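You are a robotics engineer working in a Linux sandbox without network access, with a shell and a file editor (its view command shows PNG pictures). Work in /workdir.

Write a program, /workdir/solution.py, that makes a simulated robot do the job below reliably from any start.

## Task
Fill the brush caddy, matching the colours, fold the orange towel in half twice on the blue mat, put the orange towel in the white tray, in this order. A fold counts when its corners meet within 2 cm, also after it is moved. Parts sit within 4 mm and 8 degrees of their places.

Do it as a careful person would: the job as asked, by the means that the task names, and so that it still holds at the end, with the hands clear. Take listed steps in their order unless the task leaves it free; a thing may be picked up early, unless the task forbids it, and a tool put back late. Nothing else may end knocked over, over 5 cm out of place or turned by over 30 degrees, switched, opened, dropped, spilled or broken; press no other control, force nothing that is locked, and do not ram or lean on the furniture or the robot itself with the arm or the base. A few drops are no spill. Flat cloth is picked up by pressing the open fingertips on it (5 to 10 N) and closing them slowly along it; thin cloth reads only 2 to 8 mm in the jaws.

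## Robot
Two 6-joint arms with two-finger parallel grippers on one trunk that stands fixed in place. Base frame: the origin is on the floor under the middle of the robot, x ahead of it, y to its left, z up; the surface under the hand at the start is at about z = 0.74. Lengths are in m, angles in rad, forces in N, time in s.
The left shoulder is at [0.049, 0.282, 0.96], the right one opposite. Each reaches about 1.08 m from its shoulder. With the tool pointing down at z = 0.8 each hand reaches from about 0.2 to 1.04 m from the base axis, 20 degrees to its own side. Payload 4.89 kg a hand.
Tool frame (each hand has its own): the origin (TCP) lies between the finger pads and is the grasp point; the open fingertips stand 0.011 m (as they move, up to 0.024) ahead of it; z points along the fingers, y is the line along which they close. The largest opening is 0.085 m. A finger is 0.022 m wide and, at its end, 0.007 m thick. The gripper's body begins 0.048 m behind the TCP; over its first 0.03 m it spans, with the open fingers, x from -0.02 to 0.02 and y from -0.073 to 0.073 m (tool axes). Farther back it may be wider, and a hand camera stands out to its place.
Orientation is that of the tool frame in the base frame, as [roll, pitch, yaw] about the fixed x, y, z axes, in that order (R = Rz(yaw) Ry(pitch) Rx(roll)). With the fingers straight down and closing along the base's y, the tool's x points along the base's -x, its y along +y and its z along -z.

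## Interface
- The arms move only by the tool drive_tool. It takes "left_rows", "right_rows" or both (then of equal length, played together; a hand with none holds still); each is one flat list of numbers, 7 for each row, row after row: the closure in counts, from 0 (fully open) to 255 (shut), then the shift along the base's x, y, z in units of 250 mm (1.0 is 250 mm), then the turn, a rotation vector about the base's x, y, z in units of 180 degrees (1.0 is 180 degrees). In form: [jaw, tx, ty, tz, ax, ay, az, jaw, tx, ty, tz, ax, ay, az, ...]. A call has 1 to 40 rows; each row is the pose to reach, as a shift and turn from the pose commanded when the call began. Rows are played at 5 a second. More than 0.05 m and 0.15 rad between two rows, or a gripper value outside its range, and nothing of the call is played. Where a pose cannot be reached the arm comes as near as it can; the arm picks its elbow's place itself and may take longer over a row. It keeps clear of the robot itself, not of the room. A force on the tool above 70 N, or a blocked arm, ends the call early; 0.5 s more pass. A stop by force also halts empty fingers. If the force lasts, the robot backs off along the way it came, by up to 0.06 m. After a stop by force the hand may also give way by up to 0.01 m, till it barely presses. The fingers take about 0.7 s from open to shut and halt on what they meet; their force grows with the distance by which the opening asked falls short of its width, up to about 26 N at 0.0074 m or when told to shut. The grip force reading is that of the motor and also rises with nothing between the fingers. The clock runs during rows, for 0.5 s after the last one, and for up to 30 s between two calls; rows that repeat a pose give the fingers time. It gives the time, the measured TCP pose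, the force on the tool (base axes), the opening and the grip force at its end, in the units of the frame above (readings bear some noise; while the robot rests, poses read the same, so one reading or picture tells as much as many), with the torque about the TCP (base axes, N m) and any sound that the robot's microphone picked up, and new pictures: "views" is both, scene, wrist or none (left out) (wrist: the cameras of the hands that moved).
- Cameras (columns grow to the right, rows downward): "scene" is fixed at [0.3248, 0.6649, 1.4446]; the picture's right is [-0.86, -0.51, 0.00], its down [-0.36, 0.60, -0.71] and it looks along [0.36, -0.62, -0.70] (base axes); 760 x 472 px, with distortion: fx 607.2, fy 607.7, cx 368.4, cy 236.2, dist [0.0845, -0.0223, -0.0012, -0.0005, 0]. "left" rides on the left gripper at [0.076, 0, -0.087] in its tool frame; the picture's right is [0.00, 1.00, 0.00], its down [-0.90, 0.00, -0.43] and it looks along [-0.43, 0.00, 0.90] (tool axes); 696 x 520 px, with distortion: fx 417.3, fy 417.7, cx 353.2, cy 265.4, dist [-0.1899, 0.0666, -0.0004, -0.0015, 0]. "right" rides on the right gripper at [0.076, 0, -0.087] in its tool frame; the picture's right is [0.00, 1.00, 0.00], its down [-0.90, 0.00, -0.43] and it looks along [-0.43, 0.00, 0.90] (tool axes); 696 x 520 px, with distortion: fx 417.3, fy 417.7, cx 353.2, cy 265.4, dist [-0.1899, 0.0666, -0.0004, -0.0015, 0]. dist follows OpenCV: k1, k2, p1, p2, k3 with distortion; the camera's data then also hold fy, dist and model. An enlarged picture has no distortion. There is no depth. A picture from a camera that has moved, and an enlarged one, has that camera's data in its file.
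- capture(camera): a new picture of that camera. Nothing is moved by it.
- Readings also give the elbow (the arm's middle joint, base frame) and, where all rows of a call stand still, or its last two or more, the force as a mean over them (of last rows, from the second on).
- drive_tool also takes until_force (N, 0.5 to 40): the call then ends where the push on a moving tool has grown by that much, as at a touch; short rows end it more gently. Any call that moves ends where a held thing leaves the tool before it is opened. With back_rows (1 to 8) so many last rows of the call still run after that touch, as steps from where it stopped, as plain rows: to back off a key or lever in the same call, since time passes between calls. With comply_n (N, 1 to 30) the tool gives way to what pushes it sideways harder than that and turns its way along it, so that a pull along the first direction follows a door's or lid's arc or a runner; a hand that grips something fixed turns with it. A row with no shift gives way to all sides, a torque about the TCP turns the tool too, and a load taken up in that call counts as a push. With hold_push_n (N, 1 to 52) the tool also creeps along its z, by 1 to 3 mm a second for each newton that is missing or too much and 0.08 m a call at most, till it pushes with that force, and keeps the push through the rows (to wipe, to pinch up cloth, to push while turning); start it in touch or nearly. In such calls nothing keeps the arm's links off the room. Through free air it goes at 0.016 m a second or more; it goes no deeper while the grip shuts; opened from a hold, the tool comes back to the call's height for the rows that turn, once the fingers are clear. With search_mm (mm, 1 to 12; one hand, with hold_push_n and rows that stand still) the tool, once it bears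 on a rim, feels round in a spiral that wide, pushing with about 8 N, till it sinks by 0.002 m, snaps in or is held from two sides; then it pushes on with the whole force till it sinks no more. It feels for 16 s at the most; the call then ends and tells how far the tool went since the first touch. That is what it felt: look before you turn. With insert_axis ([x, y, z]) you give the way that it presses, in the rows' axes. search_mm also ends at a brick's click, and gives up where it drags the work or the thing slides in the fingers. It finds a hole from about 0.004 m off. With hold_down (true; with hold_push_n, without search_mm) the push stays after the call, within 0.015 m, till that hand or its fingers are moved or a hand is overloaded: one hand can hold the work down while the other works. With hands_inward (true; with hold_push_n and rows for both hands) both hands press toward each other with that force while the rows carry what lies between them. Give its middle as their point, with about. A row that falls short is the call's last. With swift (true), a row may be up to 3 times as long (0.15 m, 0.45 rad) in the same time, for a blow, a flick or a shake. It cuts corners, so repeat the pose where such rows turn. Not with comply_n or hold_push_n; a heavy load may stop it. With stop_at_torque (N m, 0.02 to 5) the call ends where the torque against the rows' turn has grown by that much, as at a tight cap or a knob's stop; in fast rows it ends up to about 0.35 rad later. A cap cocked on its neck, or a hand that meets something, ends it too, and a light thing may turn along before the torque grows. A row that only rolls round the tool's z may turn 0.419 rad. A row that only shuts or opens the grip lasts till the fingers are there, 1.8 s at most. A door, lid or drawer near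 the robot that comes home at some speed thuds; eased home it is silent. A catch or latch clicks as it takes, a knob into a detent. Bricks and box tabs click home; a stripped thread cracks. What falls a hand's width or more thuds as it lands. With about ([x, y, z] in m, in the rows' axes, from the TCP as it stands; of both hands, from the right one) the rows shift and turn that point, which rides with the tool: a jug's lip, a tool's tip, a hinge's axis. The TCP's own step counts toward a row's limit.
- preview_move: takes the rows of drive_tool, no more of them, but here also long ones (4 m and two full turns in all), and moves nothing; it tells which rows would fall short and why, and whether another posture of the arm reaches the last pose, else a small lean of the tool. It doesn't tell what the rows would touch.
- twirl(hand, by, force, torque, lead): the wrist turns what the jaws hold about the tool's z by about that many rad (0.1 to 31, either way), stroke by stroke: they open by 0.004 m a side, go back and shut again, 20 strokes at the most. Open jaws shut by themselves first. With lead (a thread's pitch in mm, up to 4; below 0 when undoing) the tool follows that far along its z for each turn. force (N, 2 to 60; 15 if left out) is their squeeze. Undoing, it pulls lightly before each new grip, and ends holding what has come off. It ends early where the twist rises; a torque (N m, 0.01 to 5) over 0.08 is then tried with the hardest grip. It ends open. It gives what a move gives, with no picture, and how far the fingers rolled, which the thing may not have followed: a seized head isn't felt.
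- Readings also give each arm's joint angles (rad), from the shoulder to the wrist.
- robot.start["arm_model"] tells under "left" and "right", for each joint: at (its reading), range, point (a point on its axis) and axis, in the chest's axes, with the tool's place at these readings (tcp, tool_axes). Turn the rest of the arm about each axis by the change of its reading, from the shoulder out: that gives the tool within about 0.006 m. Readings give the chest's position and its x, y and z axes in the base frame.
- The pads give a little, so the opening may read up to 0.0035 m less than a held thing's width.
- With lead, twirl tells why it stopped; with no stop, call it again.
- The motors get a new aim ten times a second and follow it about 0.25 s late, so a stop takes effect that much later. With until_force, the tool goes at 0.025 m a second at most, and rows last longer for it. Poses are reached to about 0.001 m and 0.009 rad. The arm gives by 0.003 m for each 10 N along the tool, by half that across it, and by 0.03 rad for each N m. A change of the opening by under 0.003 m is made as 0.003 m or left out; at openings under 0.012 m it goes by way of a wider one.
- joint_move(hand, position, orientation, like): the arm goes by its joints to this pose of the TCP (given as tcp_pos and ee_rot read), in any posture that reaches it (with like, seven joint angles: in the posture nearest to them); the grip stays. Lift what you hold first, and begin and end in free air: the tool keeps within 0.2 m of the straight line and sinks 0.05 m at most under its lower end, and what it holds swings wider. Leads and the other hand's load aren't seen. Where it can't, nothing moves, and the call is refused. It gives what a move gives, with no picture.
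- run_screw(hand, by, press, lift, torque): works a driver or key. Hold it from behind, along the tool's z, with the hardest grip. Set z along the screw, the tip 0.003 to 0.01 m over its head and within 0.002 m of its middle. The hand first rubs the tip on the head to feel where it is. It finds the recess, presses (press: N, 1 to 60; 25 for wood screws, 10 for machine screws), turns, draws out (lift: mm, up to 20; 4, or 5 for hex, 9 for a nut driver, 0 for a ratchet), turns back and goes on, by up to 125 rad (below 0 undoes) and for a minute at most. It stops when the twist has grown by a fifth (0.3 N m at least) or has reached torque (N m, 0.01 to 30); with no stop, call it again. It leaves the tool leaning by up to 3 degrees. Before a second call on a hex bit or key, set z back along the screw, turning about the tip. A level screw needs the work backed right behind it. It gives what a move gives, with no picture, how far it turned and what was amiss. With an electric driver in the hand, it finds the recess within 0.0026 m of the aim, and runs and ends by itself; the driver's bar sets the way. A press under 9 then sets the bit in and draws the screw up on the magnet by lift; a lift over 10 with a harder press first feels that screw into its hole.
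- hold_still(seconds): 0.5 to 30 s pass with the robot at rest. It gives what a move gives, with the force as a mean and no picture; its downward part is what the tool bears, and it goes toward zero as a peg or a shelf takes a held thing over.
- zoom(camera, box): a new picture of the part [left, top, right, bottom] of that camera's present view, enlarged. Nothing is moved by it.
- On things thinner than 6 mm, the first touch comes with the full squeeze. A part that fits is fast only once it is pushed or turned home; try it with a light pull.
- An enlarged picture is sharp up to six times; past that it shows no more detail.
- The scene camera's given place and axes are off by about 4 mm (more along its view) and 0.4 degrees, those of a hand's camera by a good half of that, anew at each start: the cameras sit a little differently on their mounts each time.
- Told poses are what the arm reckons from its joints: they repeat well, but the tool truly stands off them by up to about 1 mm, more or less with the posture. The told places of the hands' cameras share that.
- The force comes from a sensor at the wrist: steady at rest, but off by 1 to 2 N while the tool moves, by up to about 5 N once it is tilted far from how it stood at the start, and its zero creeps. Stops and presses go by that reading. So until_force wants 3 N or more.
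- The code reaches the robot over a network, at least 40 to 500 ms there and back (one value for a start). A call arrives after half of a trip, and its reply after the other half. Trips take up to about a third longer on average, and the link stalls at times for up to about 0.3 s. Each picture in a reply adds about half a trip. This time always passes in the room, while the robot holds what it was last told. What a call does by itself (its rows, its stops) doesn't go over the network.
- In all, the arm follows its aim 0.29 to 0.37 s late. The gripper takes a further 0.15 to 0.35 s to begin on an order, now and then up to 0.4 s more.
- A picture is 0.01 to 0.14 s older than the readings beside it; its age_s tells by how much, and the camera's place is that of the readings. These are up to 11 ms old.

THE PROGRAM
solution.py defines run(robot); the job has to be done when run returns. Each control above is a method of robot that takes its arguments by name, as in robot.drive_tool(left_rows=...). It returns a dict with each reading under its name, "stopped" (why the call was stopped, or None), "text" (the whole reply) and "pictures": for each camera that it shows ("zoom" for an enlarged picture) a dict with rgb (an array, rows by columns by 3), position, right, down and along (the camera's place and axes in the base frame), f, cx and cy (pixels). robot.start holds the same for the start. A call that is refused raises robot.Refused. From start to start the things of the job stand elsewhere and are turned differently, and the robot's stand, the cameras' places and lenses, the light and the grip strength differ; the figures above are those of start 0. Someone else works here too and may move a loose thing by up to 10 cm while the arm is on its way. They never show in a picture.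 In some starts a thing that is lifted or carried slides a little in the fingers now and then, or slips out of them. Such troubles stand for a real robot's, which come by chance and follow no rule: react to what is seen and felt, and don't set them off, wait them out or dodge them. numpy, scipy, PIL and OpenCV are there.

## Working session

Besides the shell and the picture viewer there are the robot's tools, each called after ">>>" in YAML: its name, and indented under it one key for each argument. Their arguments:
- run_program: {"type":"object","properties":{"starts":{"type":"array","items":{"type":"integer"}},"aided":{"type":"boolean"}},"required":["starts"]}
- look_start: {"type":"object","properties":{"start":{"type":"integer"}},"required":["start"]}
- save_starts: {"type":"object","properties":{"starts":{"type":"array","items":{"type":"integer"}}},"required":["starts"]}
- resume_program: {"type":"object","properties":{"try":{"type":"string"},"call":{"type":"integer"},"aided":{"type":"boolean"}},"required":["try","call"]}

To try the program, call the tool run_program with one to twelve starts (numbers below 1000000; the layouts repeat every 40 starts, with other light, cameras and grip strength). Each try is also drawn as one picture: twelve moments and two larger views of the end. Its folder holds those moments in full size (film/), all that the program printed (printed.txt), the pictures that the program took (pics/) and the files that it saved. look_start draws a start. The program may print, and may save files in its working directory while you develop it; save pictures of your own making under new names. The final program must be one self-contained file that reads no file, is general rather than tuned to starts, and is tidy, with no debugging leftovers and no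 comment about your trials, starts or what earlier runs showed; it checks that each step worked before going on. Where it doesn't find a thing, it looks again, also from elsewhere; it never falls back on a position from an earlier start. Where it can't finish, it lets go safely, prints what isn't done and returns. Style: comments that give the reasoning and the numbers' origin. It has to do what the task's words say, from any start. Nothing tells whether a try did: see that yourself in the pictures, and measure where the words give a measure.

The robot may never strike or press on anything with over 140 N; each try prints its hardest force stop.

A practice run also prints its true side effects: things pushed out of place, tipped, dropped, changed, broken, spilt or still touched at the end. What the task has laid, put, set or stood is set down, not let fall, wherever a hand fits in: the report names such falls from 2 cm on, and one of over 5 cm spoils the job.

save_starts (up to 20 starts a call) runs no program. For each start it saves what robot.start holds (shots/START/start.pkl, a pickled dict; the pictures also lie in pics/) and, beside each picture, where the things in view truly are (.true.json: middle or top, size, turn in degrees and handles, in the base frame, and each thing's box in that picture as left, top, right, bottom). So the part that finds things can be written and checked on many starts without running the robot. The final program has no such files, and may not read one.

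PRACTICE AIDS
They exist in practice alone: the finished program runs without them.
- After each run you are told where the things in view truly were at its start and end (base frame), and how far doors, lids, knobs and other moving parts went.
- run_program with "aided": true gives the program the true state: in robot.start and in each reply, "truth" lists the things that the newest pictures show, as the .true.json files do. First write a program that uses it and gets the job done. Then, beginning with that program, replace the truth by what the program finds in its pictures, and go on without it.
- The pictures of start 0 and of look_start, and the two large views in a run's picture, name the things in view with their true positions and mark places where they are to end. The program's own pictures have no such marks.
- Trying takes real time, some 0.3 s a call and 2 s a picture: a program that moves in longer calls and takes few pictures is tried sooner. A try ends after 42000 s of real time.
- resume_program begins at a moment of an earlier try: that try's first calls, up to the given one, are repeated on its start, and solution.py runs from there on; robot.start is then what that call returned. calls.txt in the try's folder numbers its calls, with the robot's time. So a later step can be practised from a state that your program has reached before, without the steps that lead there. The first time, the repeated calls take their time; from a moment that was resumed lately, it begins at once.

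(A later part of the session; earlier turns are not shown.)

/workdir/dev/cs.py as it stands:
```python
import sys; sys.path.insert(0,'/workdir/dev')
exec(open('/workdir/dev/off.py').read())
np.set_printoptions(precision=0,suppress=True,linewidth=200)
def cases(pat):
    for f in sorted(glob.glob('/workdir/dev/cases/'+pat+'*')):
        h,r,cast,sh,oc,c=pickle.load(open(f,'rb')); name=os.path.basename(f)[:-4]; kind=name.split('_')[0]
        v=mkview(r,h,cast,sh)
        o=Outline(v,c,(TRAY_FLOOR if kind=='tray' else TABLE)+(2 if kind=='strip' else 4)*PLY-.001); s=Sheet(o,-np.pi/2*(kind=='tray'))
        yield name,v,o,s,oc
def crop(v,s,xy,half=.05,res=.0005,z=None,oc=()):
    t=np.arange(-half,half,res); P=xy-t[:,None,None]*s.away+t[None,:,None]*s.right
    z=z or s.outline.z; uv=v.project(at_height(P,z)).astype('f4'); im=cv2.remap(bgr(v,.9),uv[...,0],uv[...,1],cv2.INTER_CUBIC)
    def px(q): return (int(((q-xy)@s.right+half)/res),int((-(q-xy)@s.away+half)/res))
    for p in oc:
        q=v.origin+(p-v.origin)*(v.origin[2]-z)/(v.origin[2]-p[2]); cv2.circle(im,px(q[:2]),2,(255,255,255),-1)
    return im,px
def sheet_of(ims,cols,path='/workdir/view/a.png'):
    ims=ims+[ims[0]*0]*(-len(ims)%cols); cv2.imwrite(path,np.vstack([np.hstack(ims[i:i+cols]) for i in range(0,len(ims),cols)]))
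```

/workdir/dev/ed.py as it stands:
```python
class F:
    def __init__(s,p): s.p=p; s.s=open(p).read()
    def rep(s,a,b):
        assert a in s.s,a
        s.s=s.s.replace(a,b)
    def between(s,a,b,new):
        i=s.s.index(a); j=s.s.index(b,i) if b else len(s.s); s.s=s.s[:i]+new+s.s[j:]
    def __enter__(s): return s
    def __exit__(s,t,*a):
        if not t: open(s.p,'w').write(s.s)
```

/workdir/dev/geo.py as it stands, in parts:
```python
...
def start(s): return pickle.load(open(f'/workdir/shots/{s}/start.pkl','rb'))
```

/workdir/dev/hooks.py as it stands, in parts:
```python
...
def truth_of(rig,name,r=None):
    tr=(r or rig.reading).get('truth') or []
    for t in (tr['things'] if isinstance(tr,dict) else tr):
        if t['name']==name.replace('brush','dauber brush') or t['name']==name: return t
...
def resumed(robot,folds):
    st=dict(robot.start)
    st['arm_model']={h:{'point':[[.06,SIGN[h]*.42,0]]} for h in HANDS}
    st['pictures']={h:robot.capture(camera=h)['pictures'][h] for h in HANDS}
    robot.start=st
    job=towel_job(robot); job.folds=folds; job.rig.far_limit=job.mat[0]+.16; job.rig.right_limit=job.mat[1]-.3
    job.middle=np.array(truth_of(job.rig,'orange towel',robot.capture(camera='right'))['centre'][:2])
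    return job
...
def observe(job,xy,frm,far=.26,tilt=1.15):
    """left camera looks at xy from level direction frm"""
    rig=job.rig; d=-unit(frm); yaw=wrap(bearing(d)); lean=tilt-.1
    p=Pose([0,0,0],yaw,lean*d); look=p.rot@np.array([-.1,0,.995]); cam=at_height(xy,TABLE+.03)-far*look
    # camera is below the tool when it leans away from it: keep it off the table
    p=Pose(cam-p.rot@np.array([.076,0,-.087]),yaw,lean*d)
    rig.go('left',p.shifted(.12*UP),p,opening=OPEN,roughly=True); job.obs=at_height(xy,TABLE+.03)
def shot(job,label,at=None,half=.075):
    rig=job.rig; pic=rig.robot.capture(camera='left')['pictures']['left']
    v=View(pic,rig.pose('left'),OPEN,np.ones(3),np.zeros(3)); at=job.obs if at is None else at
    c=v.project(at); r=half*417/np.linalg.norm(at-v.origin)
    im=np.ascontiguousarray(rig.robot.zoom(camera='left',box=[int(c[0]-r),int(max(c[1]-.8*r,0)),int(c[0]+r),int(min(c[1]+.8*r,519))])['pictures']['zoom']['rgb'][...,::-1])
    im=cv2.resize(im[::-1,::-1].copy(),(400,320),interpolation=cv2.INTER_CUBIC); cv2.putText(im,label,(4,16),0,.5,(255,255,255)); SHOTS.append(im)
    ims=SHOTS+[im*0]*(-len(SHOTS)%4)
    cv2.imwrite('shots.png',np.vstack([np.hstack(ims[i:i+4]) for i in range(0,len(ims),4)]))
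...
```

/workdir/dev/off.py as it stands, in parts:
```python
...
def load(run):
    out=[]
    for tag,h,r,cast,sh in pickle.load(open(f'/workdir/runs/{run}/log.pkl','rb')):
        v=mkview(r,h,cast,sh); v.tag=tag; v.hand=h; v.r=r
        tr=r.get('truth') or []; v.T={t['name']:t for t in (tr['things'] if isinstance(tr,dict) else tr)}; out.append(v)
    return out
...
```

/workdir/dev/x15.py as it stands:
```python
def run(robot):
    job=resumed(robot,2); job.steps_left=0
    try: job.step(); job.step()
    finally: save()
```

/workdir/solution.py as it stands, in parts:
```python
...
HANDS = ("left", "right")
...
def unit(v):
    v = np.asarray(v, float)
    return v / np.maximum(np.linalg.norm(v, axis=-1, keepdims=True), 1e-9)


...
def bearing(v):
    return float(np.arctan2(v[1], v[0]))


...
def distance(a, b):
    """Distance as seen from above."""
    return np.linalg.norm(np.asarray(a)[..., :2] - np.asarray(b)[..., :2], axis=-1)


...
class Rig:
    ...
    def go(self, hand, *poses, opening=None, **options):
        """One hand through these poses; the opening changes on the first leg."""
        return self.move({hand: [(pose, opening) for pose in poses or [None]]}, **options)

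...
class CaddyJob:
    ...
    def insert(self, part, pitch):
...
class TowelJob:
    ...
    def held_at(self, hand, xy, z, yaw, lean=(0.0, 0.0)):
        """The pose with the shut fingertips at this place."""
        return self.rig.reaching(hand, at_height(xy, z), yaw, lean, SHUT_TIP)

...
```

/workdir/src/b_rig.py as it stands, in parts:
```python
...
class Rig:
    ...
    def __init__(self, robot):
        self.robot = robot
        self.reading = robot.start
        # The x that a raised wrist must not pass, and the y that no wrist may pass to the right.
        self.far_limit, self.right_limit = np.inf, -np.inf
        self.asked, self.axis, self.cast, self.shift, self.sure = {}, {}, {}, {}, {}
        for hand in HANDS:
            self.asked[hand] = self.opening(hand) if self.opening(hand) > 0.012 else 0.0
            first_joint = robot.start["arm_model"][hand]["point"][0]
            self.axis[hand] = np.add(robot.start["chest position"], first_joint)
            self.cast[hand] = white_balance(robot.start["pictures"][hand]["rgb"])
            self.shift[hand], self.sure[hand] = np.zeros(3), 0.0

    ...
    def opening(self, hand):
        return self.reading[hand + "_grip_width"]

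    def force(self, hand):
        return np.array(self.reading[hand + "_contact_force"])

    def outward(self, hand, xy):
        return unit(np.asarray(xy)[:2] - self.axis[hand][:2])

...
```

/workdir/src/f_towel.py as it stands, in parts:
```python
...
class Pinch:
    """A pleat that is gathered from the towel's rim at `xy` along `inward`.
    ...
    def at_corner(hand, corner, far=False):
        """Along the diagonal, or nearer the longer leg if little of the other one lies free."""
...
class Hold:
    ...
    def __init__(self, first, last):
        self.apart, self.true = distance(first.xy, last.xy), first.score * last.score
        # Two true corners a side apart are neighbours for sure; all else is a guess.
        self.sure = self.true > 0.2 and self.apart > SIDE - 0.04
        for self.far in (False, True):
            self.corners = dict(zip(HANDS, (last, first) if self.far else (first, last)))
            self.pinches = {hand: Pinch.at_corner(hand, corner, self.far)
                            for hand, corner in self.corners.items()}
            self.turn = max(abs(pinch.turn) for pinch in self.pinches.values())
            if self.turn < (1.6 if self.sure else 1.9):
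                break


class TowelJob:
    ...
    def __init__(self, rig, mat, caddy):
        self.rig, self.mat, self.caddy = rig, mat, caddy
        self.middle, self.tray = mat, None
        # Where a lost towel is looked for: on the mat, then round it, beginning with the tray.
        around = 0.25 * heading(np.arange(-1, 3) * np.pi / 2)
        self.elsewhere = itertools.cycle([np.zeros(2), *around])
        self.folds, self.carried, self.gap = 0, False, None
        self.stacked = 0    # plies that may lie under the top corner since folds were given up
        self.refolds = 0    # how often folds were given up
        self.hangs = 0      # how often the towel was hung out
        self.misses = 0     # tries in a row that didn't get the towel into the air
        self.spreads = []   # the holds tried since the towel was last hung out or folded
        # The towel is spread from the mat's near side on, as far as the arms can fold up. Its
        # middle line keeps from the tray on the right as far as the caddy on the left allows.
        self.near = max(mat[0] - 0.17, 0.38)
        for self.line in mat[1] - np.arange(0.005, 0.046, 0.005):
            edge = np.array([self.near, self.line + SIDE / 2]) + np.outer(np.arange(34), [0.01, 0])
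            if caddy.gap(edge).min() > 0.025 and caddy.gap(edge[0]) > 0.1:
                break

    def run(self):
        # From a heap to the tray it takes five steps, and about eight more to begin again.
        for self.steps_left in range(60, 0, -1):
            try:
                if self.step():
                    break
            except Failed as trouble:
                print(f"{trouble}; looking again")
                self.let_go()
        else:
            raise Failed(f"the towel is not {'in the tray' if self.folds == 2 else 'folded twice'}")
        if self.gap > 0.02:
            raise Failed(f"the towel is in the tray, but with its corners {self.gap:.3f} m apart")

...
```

```bash
cd /workdir && cat src/*.py > solution.py && awk 'length>100{print FILENAME": "FNR}' solution.py; python -m pyflakes solution.py 2>&1 | head; python - <<'E'
import ast,re
s=open('/workdir/solution.py').read(); t=ast.parse(s)
names=set()
for n in ast.walk(t):
    if isinstance(n,(ast.FunctionDef,ast.ClassDef)): names.add(n.name)
    if isinstance(n,ast.Name) and isinstance(n.ctx,ast.Store): names.add(n.id)
    if isinstance(n,ast.Attribute) and isinstance(n.ctx,ast.Store): names.add(n.attr)
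    if isinstance(n,ast.arg): names.add(n.arg)
print([n for n in names if len(re.findall(r'\b%s\b'%n,s))<2])
E
cat dev/s48.py
```

```text
python3.13: No module named pyflakes
['force']
# unaided runs: all right-camera pictures taken from high enough over a towel, cropped to it
import sys,glob,json,cv2,numpy as np
ims=[]
for run in sys.argv[1:]:
  last=None
  for f in sorted(glob.glob(f'runs/{run}/pics/*_right.png')):
    j=json.load(open(f[:-4]+'.json')); h=j['position'][2]-.74
    if not(.285<h<.37) or abs(j['right'][1])<.98: continue
    im=cv2.imread(f); l=np.log(im+8.); m=np.uint8(l[...,2]-l[...,0]>.7); n,lab,st,_=cv2.connectedComponentsWithStats(m)
    if n<2: continue
    x,y,w,hh,a=st[1+st[1:,4].argmax()]
    if last is not None and abs(a-last)<150: continue
    last=a; r=max(w,hh)+20; c=cv2.getRectSubPix(im,(int(r),int(r)),(float(x+w/2),float(y+hh/2)))[::-1,::-1]
    c=cv2.resize(c,(266,266),interpolation=cv2.INTER_AREA); cv2.putText(c,run[-3:]+' '+f[-13:-10],(2,12),0,.45,(255,255,255)); ims.append(c)
ims=ims[:36]; ims+=[ims[0]*0]*(-len(ims)%6); cv2.imwrite('view/a.png',np.vstack([np.hstack(ims[i:i+6]) for i in range(0,len(ims),6)]))
```

>>> run_program:
  starts: [280,283,286,289,292,295,298,302,306,311]

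```text
start 280: the program ran to its end; ended at 382 s after 175 calls; force stops 0; side effects: none; picture: runs/089_start280/film.png
truly, at the start (base frame, m): brush caddy middle [0.693, 0.152, 0.758], turned 3.0 degrees; red dauber brush middle [0.499, 0.161, 0.784], turned 125.0 degrees; green dauber brush middle [0.873, 0.312, 0.784], turned -97.0 degrees; yellow dauber brush middle [0.555, 0.241, 0.784], turned -149.0 degrees; black dauber brush middle [0.947, 0.185, 0.784], turned 174.0 degrees; teal bottle middle [0.586, 0.385, 0.79], turned -17.0 degrees; purple bottle middle [0.56, 0.183, 0.79], turned -91.0 degrees; orange towel middle [0.736, -0.112, 0.759], its own corners [[0.68, -0.013, 0.743], [0.654, -0.122, 0.743], [0.731, -0.257, 0.743], [0.727, -0.036, 0.777]], 31% lying open; blue mat top [0.695, -0.08, 0.74], turned 90.0 degrees; tray top [0.655, -0.43, 0.744], turned -90.0 degrees; white tray middle [0.655, -0.43, 0.755], turned -90.0 degrees
truly, at the end (base frame, m): brush caddy middle [0.693, 0.152, 0.758], turned 3.0 degrees; red dauber brush middle [0.639, 0.12, 0.792], turned 116.0 degrees; green dauber brush middle [0.694, 0.123, 0.792], turned -109.0 degrees; yellow dauber brush middle [0.75, 0.127, 0.792], turned -112.0 degrees; black dauber brush middle [0.691, 0.18, 0.792], turned 111.0 degrees; teal bottle middle [0.635, 0.176, 0.798], turned -53.0 degrees; purple bottle middle [0.747, 0.184, 0.798], turned -107.0 degrees; orange towel middle [0.647, -0.42, 0.755], its own corners [[0.58, -0.355, 0.769], [0.565, -0.358, 0.768], [0.568, -0.347, 0.749], [0.577, -0.345, 0.747]], 27% lying open; blue mat top [0.695, -0.08, 0.74], turned 90.0 degrees; tray top [0.655, -0.43, 0.744], turned -90.0 degrees; white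 tray middle [0.655, -0.43, 0.755], turned -90.0 degrees
Done: the caddy is filled and the folded towel lies in the tray.

start 283: the program ran to its end; ended at 428 s after 187 calls; force stops 0; side effects: none; picture: runs/089_start283/film.png
truly, at the start (base frame, m): brush caddy middle [0.803, 0.147, 0.758], turned 131.0 degrees; red dauber brush middle [0.752, 0.34, 0.784], turned -99.0 degrees; green dauber brush middle [0.628, 0.179, 0.784], turned -55.0 degrees; yellow dauber brush middle [0.49, 0.174, 0.784], turned -149.0 degrees; black dauber brush middle [0.633, 0.401, 0.784], turned 138.0 degrees; teal bottle middle [0.548, 0.173, 0.79], turned 146.0 degrees; purple bottle middle [0.539, 0.237, 0.79], turned -153.0 degrees; orange towel middle [0.688, -0.132, 0.759], its own corners [[0.597, -0.069, 0.743], [0.626, -0.185, 0.743], [0.751, -0.257, 0.743], [0.637, -0.077, 0.782]], 29% lying open; blue mat top [0.695, -0.08, 0.74], turned 90.0 degrees; tray top [0.655, -0.43, 0.744], turned -90.0 degrees; white tray middle [0.655, -0.43, 0.755], turned -90.0 degrees
truly, at the end (base frame, m): brush caddy middle [0.803, 0.147, 0.758], turned 131.0 degrees; red dauber brush middle [0.862, 0.123, 0.792], turned -113.0 degrees; green dauber brush middle [0.825, 0.165, 0.792], turned -56.0 degrees; yellow dauber brush middle [0.787, 0.207, 0.792], turned -170.0 degrees; black dauber brush middle [0.783, 0.128, 0.792], turned 175.0 degrees; teal bottle middle [0.82, 0.086, 0.798], turned -176.0 degrees; purple bottle middle [0.744, 0.17, 0.798], turned -136.0 degrees; orange towel middle [0.652, -0.422, 0.755], its own corners [[0.585, -0.354, 0.77], [0.571, -0.355, 0.756], [0.574, -0.35, 0.749], [0.584, -0.349, 0.747]], 27% lying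 open; blue mat top [0.695, -0.08, 0.74], turned 90.0 degrees; tray top [0.655, -0.43, 0.744], turned -90.0 degrees; white tray middle [0.655, -0.43, 0.755], turned -90.0 degrees
Done: the caddy is filled and the folded towel lies in the tray.

start 286: the program ran to its end; ended at 391 s after 169 calls; force stops 0; side effects: none; picture: runs/089_start286/film.png
truly, at the start (base frame, m): brush caddy middle [0.924, 0.107, 0.758], turned -144.0 degrees; red dauber brush middle [0.612, 0.272, 0.784], turned -123.0 degrees; green dauber brush middle [0.622, 0.115, 0.784], turned -123.0 degrees; yellow dauber brush middle [0.767, 0.123, 0.784], turned -166.0 degrees; black dauber brush middle [0.884, 0.328, 0.784], turned 155.0 degrees; teal bottle middle [0.659, 0.383, 0.79], turned 107.0 degrees; purple bottle middle [0.693, 0.215, 0.79], turned 115.0 degrees; orange towel middle [0.725, -0.175, 0.76], its own corners [[0.643, -0.102, 0.743], [0.661, -0.218, 0.743], [0.763, -0.299, 0.743], [0.694, -0.159, 0.789]], 27% lying open; blue mat top [0.745, -0.13, 0.74], turned 90.0 degrees; tray top [0.705, -0.48, 0.744], turned -90.0 degrees; white tray middle [0.705, -0.48, 0.755], turned -90.0 degrees
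truly, at the end (base frame, m): brush caddy middle [0.925, 0.107, 0.758], turned -144.0 degrees; red dauber brush middle [0.953, 0.163, 0.792], turned -125.0 degrees; green dauber brush middle [0.909, 0.13, 0.792], turned -88.0 degrees; yellow dauber brush middle [0.863, 0.096, 0.792], turned -130.0 degrees; black dauber brush middle [0.941, 0.084, 0.792], turned 107.0 degrees; teal bottle middle [0.986, 0.118, 0.798], turned 58.0 degrees; purple bottle middle [0.896, 0.051, 0.798], turned 121.0 degrees; orange towel middle [0.698, -0.471, 0.755], its own corners [[0.632, -0.399, 0.771], [0.618, -0.399, 0.754], [0.623, -0.397, 0.75], [0.631, -0.402, 0.747]], 27% lying open; blue mat top [0.745, -0.13, 0.74], turned 90.0 degrees; tray top [0.705, -0.48, 0.744], turned -90.0 degrees; white tray middle [0.705, -0.48, 0.755], turned -90.0 degrees
Done: the caddy is filled and the folded towel lies in the tray.

start 289: the program ran to its end; ended at 369 s after 162 calls; force stops 0; side effects: none; picture: runs/089_start289/film.png
truly, at the start (base frame, m): brush caddy middle [0.829, 0.18, 0.758], turned -22.0 degrees; red dauber brush middle [0.498, 0.164, 0.784], turned 177.0 degrees; green dauber brush middle [0.616, 0.243, 0.784], turned 167.0 degrees; yellow dauber brush middle [0.64, 0.384, 0.784], turned 26.0 degrees; black dauber brush middle [0.557, 0.163, 0.784], turned -164.0 degrees; teal bottle middle [0.666, 0.141, 0.79], turned 171.0 degrees; purple bottle middle [0.595, 0.447, 0.79], turned 139.0 degrees; orange towel middle [0.75, -0.117, 0.76], its own corners [[0.677, -0.028, 0.744], [0.673, -0.145, 0.743], [0.77, -0.258, 0.743], [0.72, -0.09, 0.79]], 31% lying open; blue mat top [0.695, -0.08, 0.74], turned 90.0 degrees; tray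 top [0.655, -0.43, 0.744], turned -90.0 degrees; white tray middle [0.655, -0.43, 0.755], turned -90.0 degrees
truly, at the end (base frame, m): brush caddy middle [0.829, 0.18, 0.758], turned -22.0 degrees; red dauber brush middle [0.767, 0.174, 0.792], turned -172.0 degrees; green dauber brush middle [0.819, 0.153, 0.792], turned 166.0 degrees; yellow dauber brush middle [0.871, 0.132, 0.792], turned 16.0 degrees; black dauber brush middle [0.84, 0.206, 0.792], turned -72.0 degrees; teal bottle middle [0.787, 0.226, 0.798], turned 129.0 degrees; purple bottle middle [0.891, 0.184, 0.798], turned 69.0 degrees; orange towel middle [0.655, -0.421, 0.756], its own corners [[0.58, -0.356, 0.769], [0.567, -0.359, 0.76], [0.575, -0.356, 0.751], [0.581, -0.356, 0.747]], 26% lying open; blue mat top [0.695, -0.08, 0.74], turned 90.0 degrees; tray top [0.655, -0.43, 0.744], turned -90.0 degrees; white tray middle [0.655, -0.43, 0.755], turned -90.0 degrees
Done: the caddy is filled and the folded towel lies in the tray.

start 292: the program ran to its end; ended at 393 s after 162 calls; force stops 0; side effects: none; picture: runs/089_start292/film.png
truly, at the start (base frame, m): brush caddy middle [0.769, 0.253, 0.758], turned 153.0 degrees; red dauber brush middle [0.497, 0.364, 0.784], turned -159.0 degrees; green dauber brush middle [0.638, 0.385, 0.784], turned -66.0 degrees; yellow dauber brush middle [0.528, 0.299, 0.784], turned 143.0 degrees; black dauber brush middle [0.561, 0.149, 0.784], turned -179.0 degrees; teal bottle middle [0.577, 0.217, 0.79], turned -94.0 degrees; purple bottle middle [0.497, 0.14, 0.79], turned 179.0 degrees; orange towel middle [0.793, -0.097, 0.76], its own corners [[0.764, 0.011, 0.743], [0.714, -0.09, 0.743], [0.74, -0.217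, 0.744], [0.797, -0.035, 0.773]], 29% lying open; blue mat top [0.695, -0.08, 0.74], turned 90.0 degrees; tray top [0.655, -0.43, 0.744], turned -90.0 degrees; white tray middle [0.655, -0.43, 0.755], turned -90.0 degrees
truly, at the end (base frame, m): brush caddy middle [0.769, 0.253, 0.758], turned 153.0 degrees; red dauber brush middle [0.832, 0.252, 0.792], turned -147.0 degrees; green dauber brush middle [0.782, 0.277, 0.792], turned -74.0 degrees; yellow dauber brush middle [0.733, 0.303, 0.792], turned 146.0 degrees; black dauber brush middle [0.756, 0.227, 0.792], turned -154.0 degrees; teal bottle middle [0.807, 0.202, 0.798], turned -53.0 degrees; purple bottle middle [0.706, 0.252, 0.798], turned 140.0 degrees; orange towel middle [0.648, -0.42, 0.755], its own corners [[0.58, -0.353, 0.769], [0.565, -0.351, 0.754], [0.57, -0.349, 0.75], [0.578, -0.351, 0.747]], 26% lying open; blue mat top [0.695, -0.08, 0.74], turned 90.0 degrees; tray top [0.655, -0.43, 0.744], turned -90.0 degrees; white tray middle [0.655, -0.43, 0.755], turned -90.0 degrees
Done: the caddy is filled and the folded towel lies in the tray.

start 295: the program ran to its end; ended at 522 s after 195 calls; force stops 0; side effects: none; picture: runs/089_start295/film.png
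truly, at the start (base frame, m): brush caddy middle [0.671, 0.33, 0.758], turned 107.0 degrees; red dauber brush middle [0.544, 0.107, 0.784], turned -92.0 degrees; green dauber brush middle [0.565, 0.169, 0.784], turned -143.0 degrees; yellow dauber brush middle [0.454, 0.296, 0.784], turned -161.0 degrees; black dauber brush middle [0.51, 0.223, 0.784], turned -24.0 degrees; teal bottle middle [0.444, 0.194, 0.79], turned -174.0 degrees; purple bottle middle [0.661, 0.107, 0.79], turned -149.0 degrees; orange towel middle [0.73, -0.127, 0.76], its own corners [[0.662, -0.035, 0.743], [0.654, -0.153, 0.743], [0.748, -0.267, 0.743], [0.701, -0.095, 0.787]], 29% lying open; blue mat top [0.645, -0.13, 0.74], turned 90.0 degrees; tray top [0.605, -0.48, 0.744], turned -90.0 degrees; white tray middle [0.605, -0.48, 0.755], turned -90.0 degrees
truly, at the end (base frame, m): brush caddy middle [0.672, 0.33, 0.758], turned 107.0 degrees; red dauber brush middle [0.715, 0.285, 0.792], turned -31.0 degrees; green dauber brush middle [0.699, 0.339, 0.792], turned -164.0 degrees; yellow dauber brush middle [0.682, 0.392, 0.792], turned 169.0 degrees; black dauber brush middle [0.644, 0.322, 0.792], turned 13.0 degrees; teal bottle middle [0.661, 0.269, 0.798], turned 36.0 degrees; purple bottle middle [0.627, 0.376, 0.798], turned -147.0 degrees; orange towel middle [0.603, -0.47, 0.755], its own corners [[0.534, -0.4, 0.77], [0.521, -0.403, 0.753], [0.525, -0.4, 0.749], [0.535, -0.4, 0.747]], 27% lying open; blue mat top [0.645, -0.13, 0.74], turned 90.0 degrees; tray top [0.605, -0.48, 0.744], turned -90.0 degrees; white tray middle [0.605, -0.48, 0.755], turned -90.0 degrees
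the teal bottle is not between the jaws; looking again
stopped in row 5 (left hand): the held thing left the tool; the commanded pose is now the measured one; looking again
Done: the caddy is filled and the folded towel lies in the tray.

start 298: the program ran to its end; ended at 431 s after 160 calls; force stops 0; side effects: none; picture: runs/089_start298/film.png
truly, at the start (base frame, m): brush caddy middle [0.551, 0.066, 0.758], turned -11.0 degrees; red dauber brush middle [0.253, 0.104, 0.784], turned -151.0 degrees; green dauber brush middle [0.349, -0.036, 0.784], turned 87.0 degrees; yellow dauber brush middle [0.509, -0.052, 0.784], turned 176.0 degrees; black dauber brush middle [0.273, 0.017, 0.784], turned 76.0 degrees; teal bottle middle [0.288, -0.065, 0.79], turned 22.0 degrees; purple bottle middle [0.392, 0.109, 0.79], turned 157.0 degrees; orange towel middle [0.511, -0.35, 0.761], its own corners [[0.439, -0.264, 0.743], [0.442, -0.385, 0.743], [0.545, -0.486, 0.743], [0.47, -0.297, 0.789]], 27% lying open; blue mat top [0.445, -0.33, 0.74], turned 90.0 degrees; tray top [0.405, -0.68, 0.744], turned -90.0 degrees; white tray middle [0.405, -0.68, 0.755], turned -90.0 degrees
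truly, at the end (base frame, m): brush caddy middle [0.551, 0.066, 0.758], turned -11.0 degrees; red dauber brush middle [0.491, 0.049, 0.792], turned -133.0 degrees; green dauber brush middle [0.547, 0.038, 0.792], turned 60.0 degrees; yellow dauber brush middle [0.601, 0.029, 0.792], turned -173.0 degrees; black dauber brush middle [0.557, 0.094, 0.792], turned 41.0 degrees; teal bottle middle [0.502, 0.105, 0.798], turned 29.0 degrees; purple bottle middle [0.612, 0.084, 0.798], turned 146.0 degrees; orange towel middle [0.401, -0.67, 0.755], its own corners [[0.331, -0.603, 0.769], [0.317, -0.605, 0.755], [0.321, -0.602, 0.749], [0.331, -0.599, 0.747]], 26% lying open; blue mat top [0.445, -0.33, 0.74], turned 90.0 degrees; tray top [0.405, -0.68, 0.744], turned -90.0 degrees; white tray middle [0.405, -0.68, 0.755], turned -90.0 degrees
Done: the caddy is filled and the folded towel lies in the tray.

start 302: the program ran to its end; ended at 362 s after 161 calls; force stops 0; side effects: none; picture: runs/089_start302/film.png
truly, at the start (base frame, m): brush caddy middle [0.839, 0.147, 0.758], turned 55.0 degrees; red dauber brush middle [0.586, 0.222, 0.784], turned -59.0 degrees; green dauber brush middle [0.6, 0.275, 0.784], turned -179.0 degrees; yellow dauber brush middle [0.777, 0.288, 0.784], turned -39.0 degrees; black dauber brush middle [0.52, 0.282, 0.784], turned 22.0 degrees; teal bottle middle [0.717, 0.325, 0.79], turned 38.0 degrees; purple bottle middle [0.652, 0.43, 0.79], turned -142.0 degrees; orange towel middle [0.659, -0.094, 0.759], its own corners [[0.612, 0.005, 0.743], [0.579, -0.113, 0.743], [0.637, -0.237, 0.743], [0.663, -0.001, 0.761]], 29% lying open; blue mat top [0.695, -0.08, 0.74], turned 90.0 degrees; tray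 top [0.655, -0.43, 0.744], turned -90.0 degrees; white tray middle [0.655, -0.43, 0.755], turned -90.0 degrees
truly, at the end (base frame, m): brush caddy middle [0.839, 0.147, 0.758], turned 55.0 degrees; red dauber brush middle [0.83, 0.085, 0.792], turned 1.0 degrees; green dauber brush middle [0.862, 0.131, 0.792], turned -135.0 degrees; yellow dauber brush middle [0.895, 0.177, 0.792], turned 1.0 degrees; black dauber brush middle [0.816, 0.162, 0.792], turned 8.0 degrees; teal bottle middle [0.784, 0.117, 0.798], turned 57.0 degrees; purple bottle middle [0.848, 0.209, 0.798], turned -135.0 degrees; orange towel middle [0.651, -0.421, 0.755], its own corners [[0.581, -0.355, 0.77], [0.567, -0.356, 0.753], [0.573, -0.351, 0.749], [0.583, -0.35, 0.747]], 26% lying open; blue mat top [0.695, -0.08, 0.74], turned 90.0 degrees; tray top [0.655, -0.43, 0.744], turned -90.0 degrees; white tray middle [0.655, -0.43, 0.755], turned -90.0 degrees
Done: the caddy is filled and the folded towel lies in the tray.

start 306: the program ran to its end; ended at 497 s after 199 calls; force stops 0; side effects: none; picture: runs/089_start306/film.png
truly, at the start (base frame, m): brush caddy middle [0.839, 0.359, 0.758], turned -123.0 degrees; red dauber brush middle [0.685, 0.3, 0.784], turned -27.0 degrees; green dauber brush middle [0.615, 0.383, 0.784], turned -126.0 degrees; yellow dauber brush middle [0.806, 0.142, 0.784], turned -80.0 degrees; black dauber brush middle [0.869, 0.141, 0.784], turned 34.0 degrees; teal bottle middle [0.58, 0.27, 0.79], turned -97.0 degrees; purple bottle middle [0.675, 0.236, 0.79], turned 85.0 degrees; orange towel middle [0.852, -0.112, 0.759], its own corners [[0.823, -0.005, 0.743], [0.771, -0.11, 0.743], [0.805, -0.245,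 0.743], [0.877, -0.025, 0.763]], 30% lying open; blue mat top [0.745, -0.08, 0.74], turned 90.0 degrees; tray top [0.705, -0.43, 0.744], turned -90.0 degrees; white tray middle [0.705, -0.43, 0.755], turned -90.0 degrees
truly, at the end (base frame, m): brush caddy middle [0.837, 0.359, 0.758], turned -123.0 degrees; red dauber brush middle [0.843, 0.421, 0.792], turned -62.0 degrees; green dauber brush middle [0.814, 0.375, 0.792], turned -91.0 degrees; yellow dauber brush middle [0.783, 0.327, 0.792], turned -27.0 degrees; black dauber brush middle [0.861, 0.344, 0.792], turned 25.0 degrees; teal bottle middle [0.891, 0.392, 0.798], turned -71.0 degrees; purple bottle middle [0.83, 0.296, 0.798], turned 115.0 degrees; orange towel middle [0.7, -0.426, 0.756], its own corners [[0.639, -0.349, 0.773], [0.623, -0.351, 0.755], [0.626, -0.351, 0.75], [0.634, -0.353, 0.747]], 26% lying open; blue mat top [0.745, -0.08, 0.74], turned 90.0 degrees; tray top [0.705, -0.43, 0.744], turned -90.0 degrees; white tray middle [0.705, -0.43, 0.755], turned -90.0 degrees
a corner of the towel is tucked under; opening the towel again
Done: the caddy is filled and the folded towel lies in the tray.

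start 311: the program ran to its end; ended at 477 s after 212 calls; force stops 0; side effects: none; picture: runs/089_start311/film.png
truly, at the start (base frame, m): brush caddy middle [0.827, 0.125, 0.758], turned -104.0 degrees; red dauber brush middle [0.545, 0.16, 0.784], turned 64.0 degrees; green dauber brush middle [0.589, 0.049, 0.784], turned 177.0 degrees; yellow dauber brush middle [0.643, 0.144, 0.784], turned -129.0 degrees; black dauber brush middle [0.72, 0.153, 0.784], turned -167.0 degrees; teal bottle middle [0.67, 0.086, 0.79], turned 95.0 degrees; purple bottle middle [0.79, 0.293, 0.79], turned -129.0 degrees; orange towel middle [0.78, -0.26, 0.76], its own corners [[0.71, -0.174, 0.743], [0.705, -0.291, 0.743], [0.804, -0.405, 0.743], [0.752, -0.188, 0.783]], 29% lying open; blue mat top [0.745, -0.18, 0.74], turned 90.0 degrees; tray top [0.705, -0.53, 0.744], turned -90.0 degrees; white tray middle [0.705, -0.53, 0.755], turned -90.0 degrees
truly, at the end (base frame, m): brush caddy middle [0.827, 0.125, 0.758], turned -104.0 degrees; red dauber brush middle [0.812, 0.187, 0.792], turned 75.0 degrees; green dauber brush middle [0.799, 0.132, 0.792], turned 133.0 degrees; yellow dauber brush middle [0.787, 0.078, 0.792], turned -175.0 degrees; black dauber brush middle [0.854, 0.119, 0.792], turned -166.0 degrees; teal bottle middle [0.868, 0.174, 0.798], turned 63.0 degrees; purple bottle middle [0.841, 0.065, 0.798], turned -178.0 degrees; orange towel middle [0.7, -0.52, 0.756], its own corners [[0.622, -0.447, 0.753], [0.623, -0.448, 0.747], [0.633, -0.455, 0.747], [0.634, -0.446, 0.77]], 26% lying open; blue mat top [0.745, -0.18, 0.74], turned 90.0 degrees; tray top [0.705, -0.53, 0.744], turned -90.0 degrees; white tray middle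 [0.705, -0.53, 0.755], turned -90.0 degrees
the first fold's edges don't meet; opening the towel again
Done: the caddy is filled and the folded towel lies in the tray.
```

View /workdir/runs/089_start280/film.png

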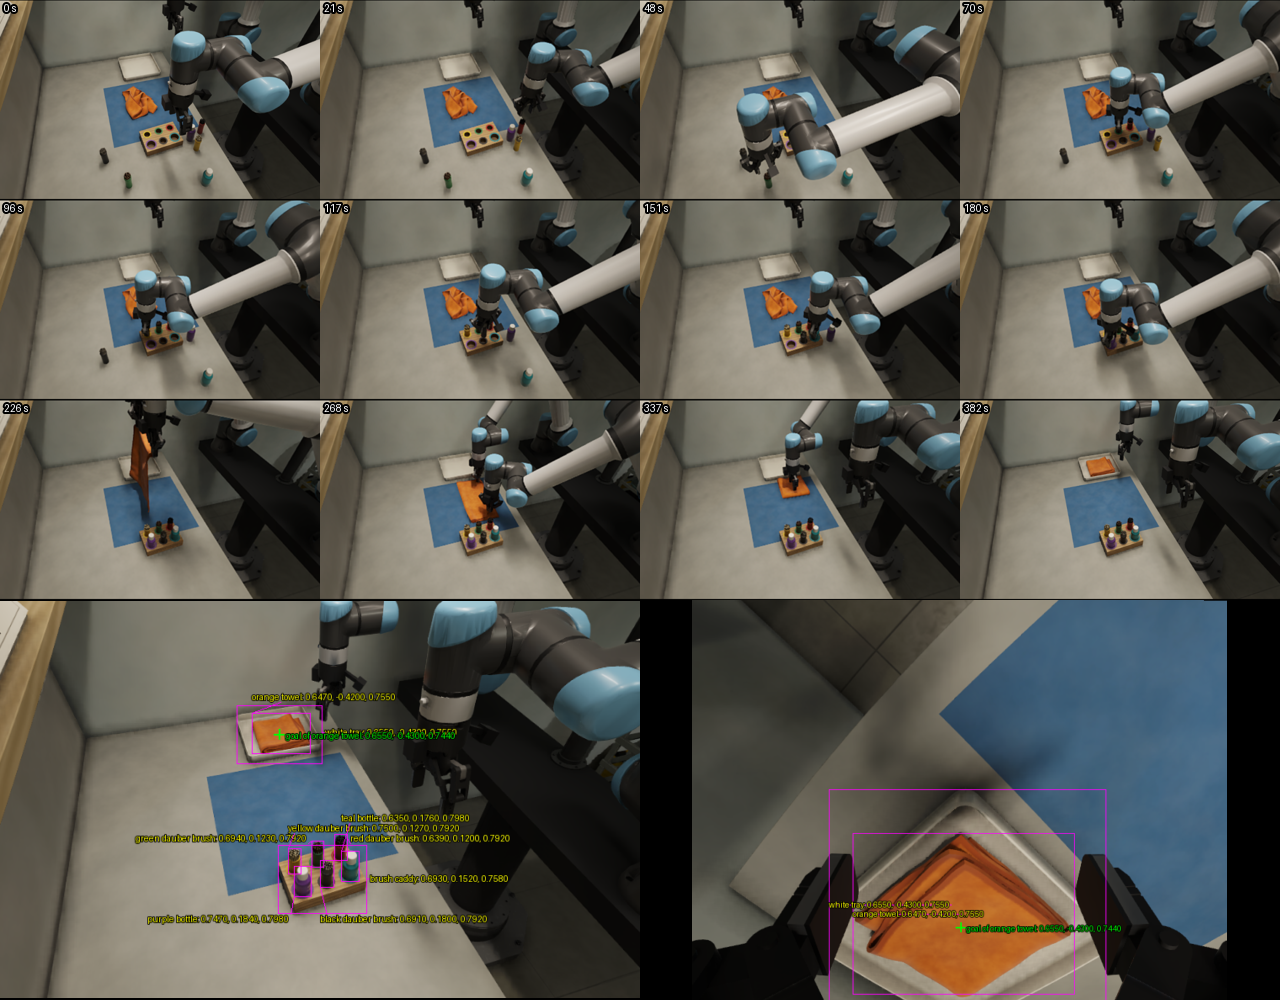

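```bash
cd /workdir && cp solution.py final_089.py && cp -r src src_bak8 && cat > dev/s74.py <<'E'
exec(open('/workdir/dev/cs.py').read())
for f in sorted(sum([glob.glob(f'runs/{p}*/log.pkl') for p in sys.argv[1:]],[])):
    L=pickle.load(open(f,'rb')); run=f.split('/')[1]; print('\n',run[-3:],end='')
    for k,(tag,h,r,cast,sh) in enumerate(L):
        if 'survey' not in tag or h!='right' or (k+1<len(L) and 'survey' in L[k+1][0] and L[k+1][2]['time_s']-r['time_s']<4): continue
        T={t['name']:t for t in (r['truth']['things'] if isinstance(r['truth'],dict) else r['truth'])}
        if 'orange towel' not in T: continue
        t=T['orange towel']; oc=np.array(t['own_corners']); d=np.sort(spatial.distance.pdist(oc[:,:2]))
        if d[1]<.045: print('  ',np.sort(1e3*(oc[:,2]-.74)),'mid %.0f'%(1e3*(t['centre'][2]-.74)),end='')
print(); print(t)
E
python dev/s74.py 087; cat dev/x15.py
```

```text
 238   [ 3.  4.  9. 14.] mid 6   [ 3.  8. 15. 26.] mid 12   [ 7.  9. 15. 29.] mid 15
 239   [ 3.  4. 10. 16.] mid 6   [ 3.  8. 13. 27.] mid 11   [ 7.  8. 15. 30.] mid 15
 244   [3. 4. 8. 9.] mid 6   [ 4.  8. 24. 24.] mid 12   [ 5.  7. 15. 20.] mid 15   [ 4.  7. 17. 21.] mid 19   [-40. -31.   2.   3.] mid 21   [ 3.  4.  9. 12.] mid 7   [ 3.  9. 18. 22.] mid 13   [ 7.  9. 22. 29.] mid 18
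 245   [ 3.  3.  8. 18.] mid 6   [ 3.  7. 11. 27.] mid 12   [ 7.  8. 13. 29.] mid 15
 251   [ 3.  4.  9. 12.] mid 7   [ 3.  8. 12. 25.] mid 12   [ 7. 10. 15. 28.] mid 15
 259   [3. 3. 8. 9.] mid 6   [ 3.  8. 26. 26.] mid 12   [ 7.  7. 30. 30.] mid 15
 261   [ 3.  4. 10. 17.] mid 6   [ 3.  4. 10. 17.] mid 6   [ 3.  9. 13. 28.] mid 12   [ 3.  9. 13. 27.] mid 12   [ 7. 10. 16. 30.] mid 16
 264   [ 3.  5.  9. 10.] mid 6   [ 3.  8. 23. 26.] mid 12   [ 7.  9. 22. 30.] mid 15
{'name': 'orange towel', 'centre': [0.452, -0.419, 0.755], 'corners': [[0.371, -0.349, 0.749], [0.375, -0.5, 0.748], [0.529, -0.497, 0.754], [0.531, -0.341, 0.753]], 'top_z': 0.775, 'own_corners': [[0.38, -0.355, 0.77], [0.367, -0.358, 0.762], [0.371, -0.349, 0.749], [0.38, -0.348, 0.747]], 'lies_open': 0.26}
def run(robot):
    job=resumed(robot,2); job.steps_left=0
    try: job.step(); job.step()
    finally: save()
```

```bash
cd /workdir && cat > dev/x17.py <<'E'
def run(robot):
    job=resumed(robot,2); job.carried=True; rig=job.rig; job.steps_left=0
    def show(l):
        oc=np.array(truth_of(rig,'orange towel',robot.capture(camera='right'))['own_corners'])
        print(l,((oc-[*oc[0,:2],.744])*1e3).round().astype(int).tolist(),'2d %.1f 3d %.1f'%(1e3*spatial.distance.pdist(oc[:,:2]).max(),1e3*spatial.distance.pdist(oc).max())); shot(job,l,half=.06); return oc
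    oc=np.array(truth_of(rig,'orange towel',robot.capture(camera='right'))['own_corners'])
    inward=unit(job.middle-oc[0,:2])
    observe(job,oc[0,:2],np.array([-.35,1.]),far=.3,tilt=1.2)
    show('start')
    for d,F in ((.006,6),(.02,8),(.04,8)):
        xy=oc[0,:2]+d*inward; P=lambda z:job.held_at('right',xy,z,bearing(inward))
        rig.go('right',P(.82),P(.785),opening=.001,rest=1); rig.go('right',P(.752),speed=.012,until_force=F); show('press')
        rig.go('right',P(.84),speed=.08,rest=2); show('up')
E
cat src/*.py dev/hooks.py dev/x17.py > solution.py
```

```text
(no output)
```

>>> resume_program:
  try: "089_start289"
  call: 162
  aided: true

```text
start 289: the program ran to its end; ended at 399 s after 36 calls; force stops 0; side effects: none; picture: runs/090_start289/film.png
truly, at the start (base frame, m): brush caddy middle [0.829, 0.18, 0.758], turned -22.0 degrees; red dauber brush middle [0.498, 0.164, 0.784], turned 177.0 degrees; green dauber brush middle [0.616, 0.243, 0.784], turned 167.0 degrees; yellow dauber brush middle [0.64, 0.384, 0.784], turned 26.0 degrees; black dauber brush middle [0.557, 0.163, 0.784], turned -164.0 degrees; teal bottle middle [0.666, 0.141, 0.79], turned 171.0 degrees; purple bottle middle [0.595, 0.447, 0.79], turned 139.0 degrees; orange towel middle [0.75, -0.117, 0.76], its own corners [[0.677, -0.028, 0.744], [0.673, -0.145, 0.743], [0.77, -0.258, 0.743], [0.72, -0.09, 0.79]], 31% lying open; blue mat top [0.695, -0.08, 0.74], turned 90.0 degrees; tray top [0.655, -0.43, 0.744], turned -90.0 degrees; white tray middle [0.655, -0.43, 0.755], turned -90.0 degrees
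truly, at the end (base frame, m): brush caddy middle [0.829, 0.18, 0.758], turned -22.0 degrees; red dauber brush middle [0.767, 0.174, 0.792], turned -172.0 degrees; green dauber brush middle [0.819, 0.153, 0.792], turned 166.0 degrees; yellow dauber brush middle [0.871, 0.132, 0.792], turned 16.0 degrees; black dauber brush middle [0.84, 0.206, 0.792], turned -72.0 degrees; teal bottle middle [0.787, 0.226, 0.798], turned 129.0 degrees; purple bottle middle [0.891, 0.184, 0.798], turned 69.0 degrees; orange towel middle [0.655, -0.421, 0.755], its own corners [[0.579, -0.356, 0.768], [0.566, -0.357, 0.759], [0.573, -0.354, 0.751], [0.58, -0.355, 0.747]], 26% lying open; blue mat top [0.695, -0.08, 0.74], turned 90.0 degrees; tray top [0.655, -0.43, 0.744], turned -90.0 degrees; white tray middle [0.655, -0.43, 0.755], turned -90.0 degrees
start [[0, 0, 25], [-13, -3, 16], [-5, 0, 7], [1, 0, 3]] 2d 14.3 3d 22.0
press [[0, 0, 10], [-14, -1, 8], [-6, 0, 3], [0, 0, 1]] 2d 14.0 3d 15.7
up [[0, 0, 24], [-14, -1, 15], [-6, 1, 7], [0, 0, 3]] 2d 14.0 3d 21.0
press [[0, 0, 11], [-13, -1, 9], [-6, 1, 4], [1, 0, 1]] 2d 14.0 3d 16.2
up [[0, 0, 24], [-13, -1, 15], [-6, 1, 7], [1, 1, 3]] 2d 14.1 3d 21.0
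press [[0, 0, 24], [-15, 1, 19], [-9, 5, 9], [-3, 4, 3]] 2d 15.0 3d 21.6
up [[0, 0, 24], [-13, -1, 15], [-6, 2, 7], [1, 1, 3]] 2d 14.1 3d 21.0
```

```bash
cd /workdir && cp final_089.py solution.py && cp runs/090_start289/shots.png view/a.png
```

```text
(no output)
```

View /workdir/view/a.png

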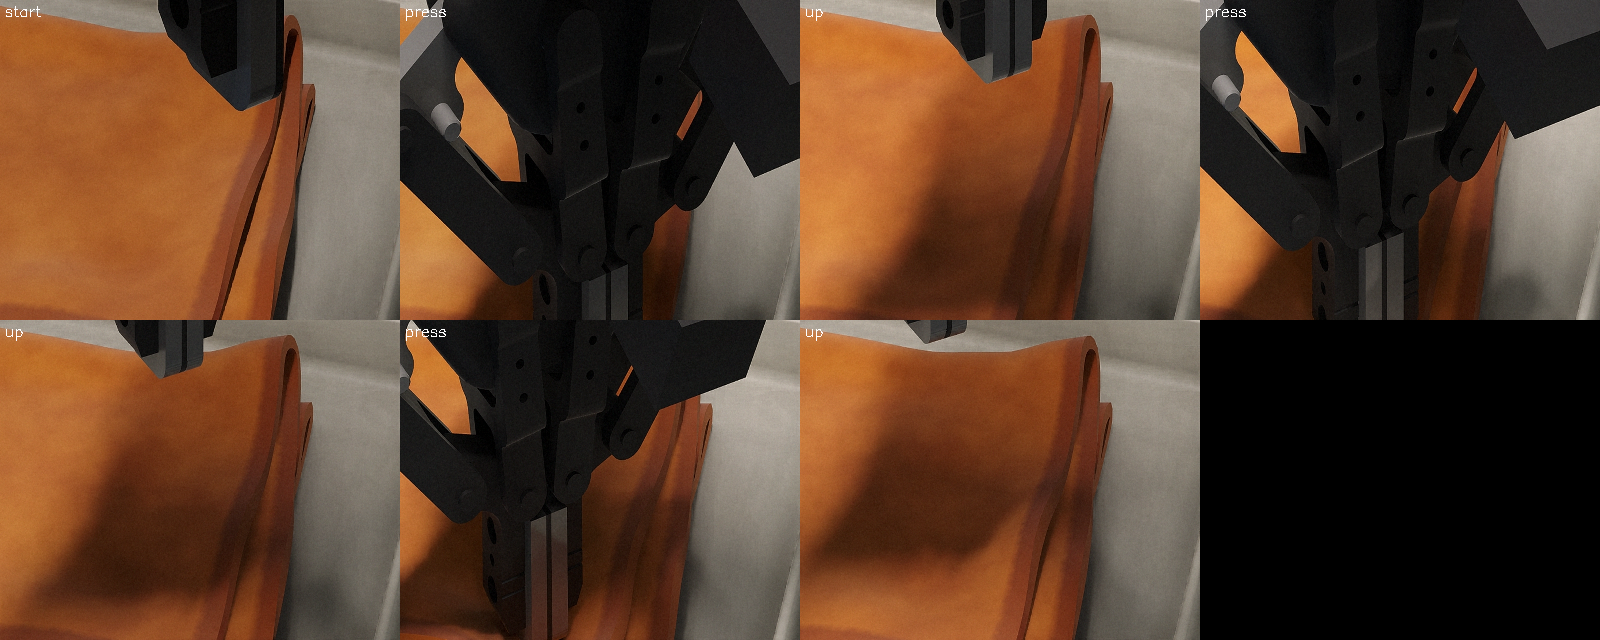

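```bash
cd /workdir && python - <<'E'
import sys; sys.path.insert(0,'dev')
from ed import F
with F('src/b_rig.py') as f:
    f.between('    def force(self, hand):','    def outward(','')
    f.rep('self.opening(hand) if self.opening(hand) > 0.012 else 0.0','self.opening(hand)')
with F('src/f_towel.py') as f:
    f.rep('''        for self.far in (False, True):
            self.corners = dict(zip(HANDS, (last, first) if self.far else (first, last)))
            self.pinches = {hand: Pinch.at_corner(hand, corner, self.far)
''','''        for far in (False, True):
            self.far = far
            self.corners = dict(zip(HANDS, (last, first) if far else (first, last)))
            self.pinches = {hand: Pinch.at_corner(hand, corner, far)
''')
    f.rep('''        for self.line in mat[1] - np.arange(0.005, 0.046, 0.005):
''','''        for off in np.arange(0.005, 0.046, 0.005):
            self.line = mat[1] - off
''')
    f.rep('''        self.spreads = []   # the holds tried since the towel was last hung out or folded
''','''        self.spreads = []   # the holds tried since the towel was last hung out or folded
        # From a heap to the tray it takes five steps, and about eight more to begin again.
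        self.steps_left = 60
''')
    f.rep('''        # From a heap to the tray it takes five steps, and about eight more to begin again.
        for self.steps_left in range(60, 0, -1):
''','''        while self.steps_left:
            self.steps_left -= 1
''')
E
cat src/*.py > solution.py && awk 'length>100{print FILENAME": "FNR}' solution.py; python -c "
import runpy; runpy.run_path('solution.py'); print('ok')"; grep -n "open(\|pickle\|truth\|imwrite\|sleep" solution.py; tail -c 300 solution.py | cat -A | tail -3; grep -n -B1 -A3 "^# -----" solution.py | grep -c .; python - <<'E'
import re
s=open('/workdir/solution.py').read(); print([s[:m.start()].count('\n') for m in re.finditer(r'\n{4,}',s)])
E
```

```text
ok
        print(f"Gave up: {trouble}. Not done: {'; '.join(to_do)}.")$
    else:$
        print("Done: the caddy is filled and the folded towel lies in the tray.")$
47
[]
```

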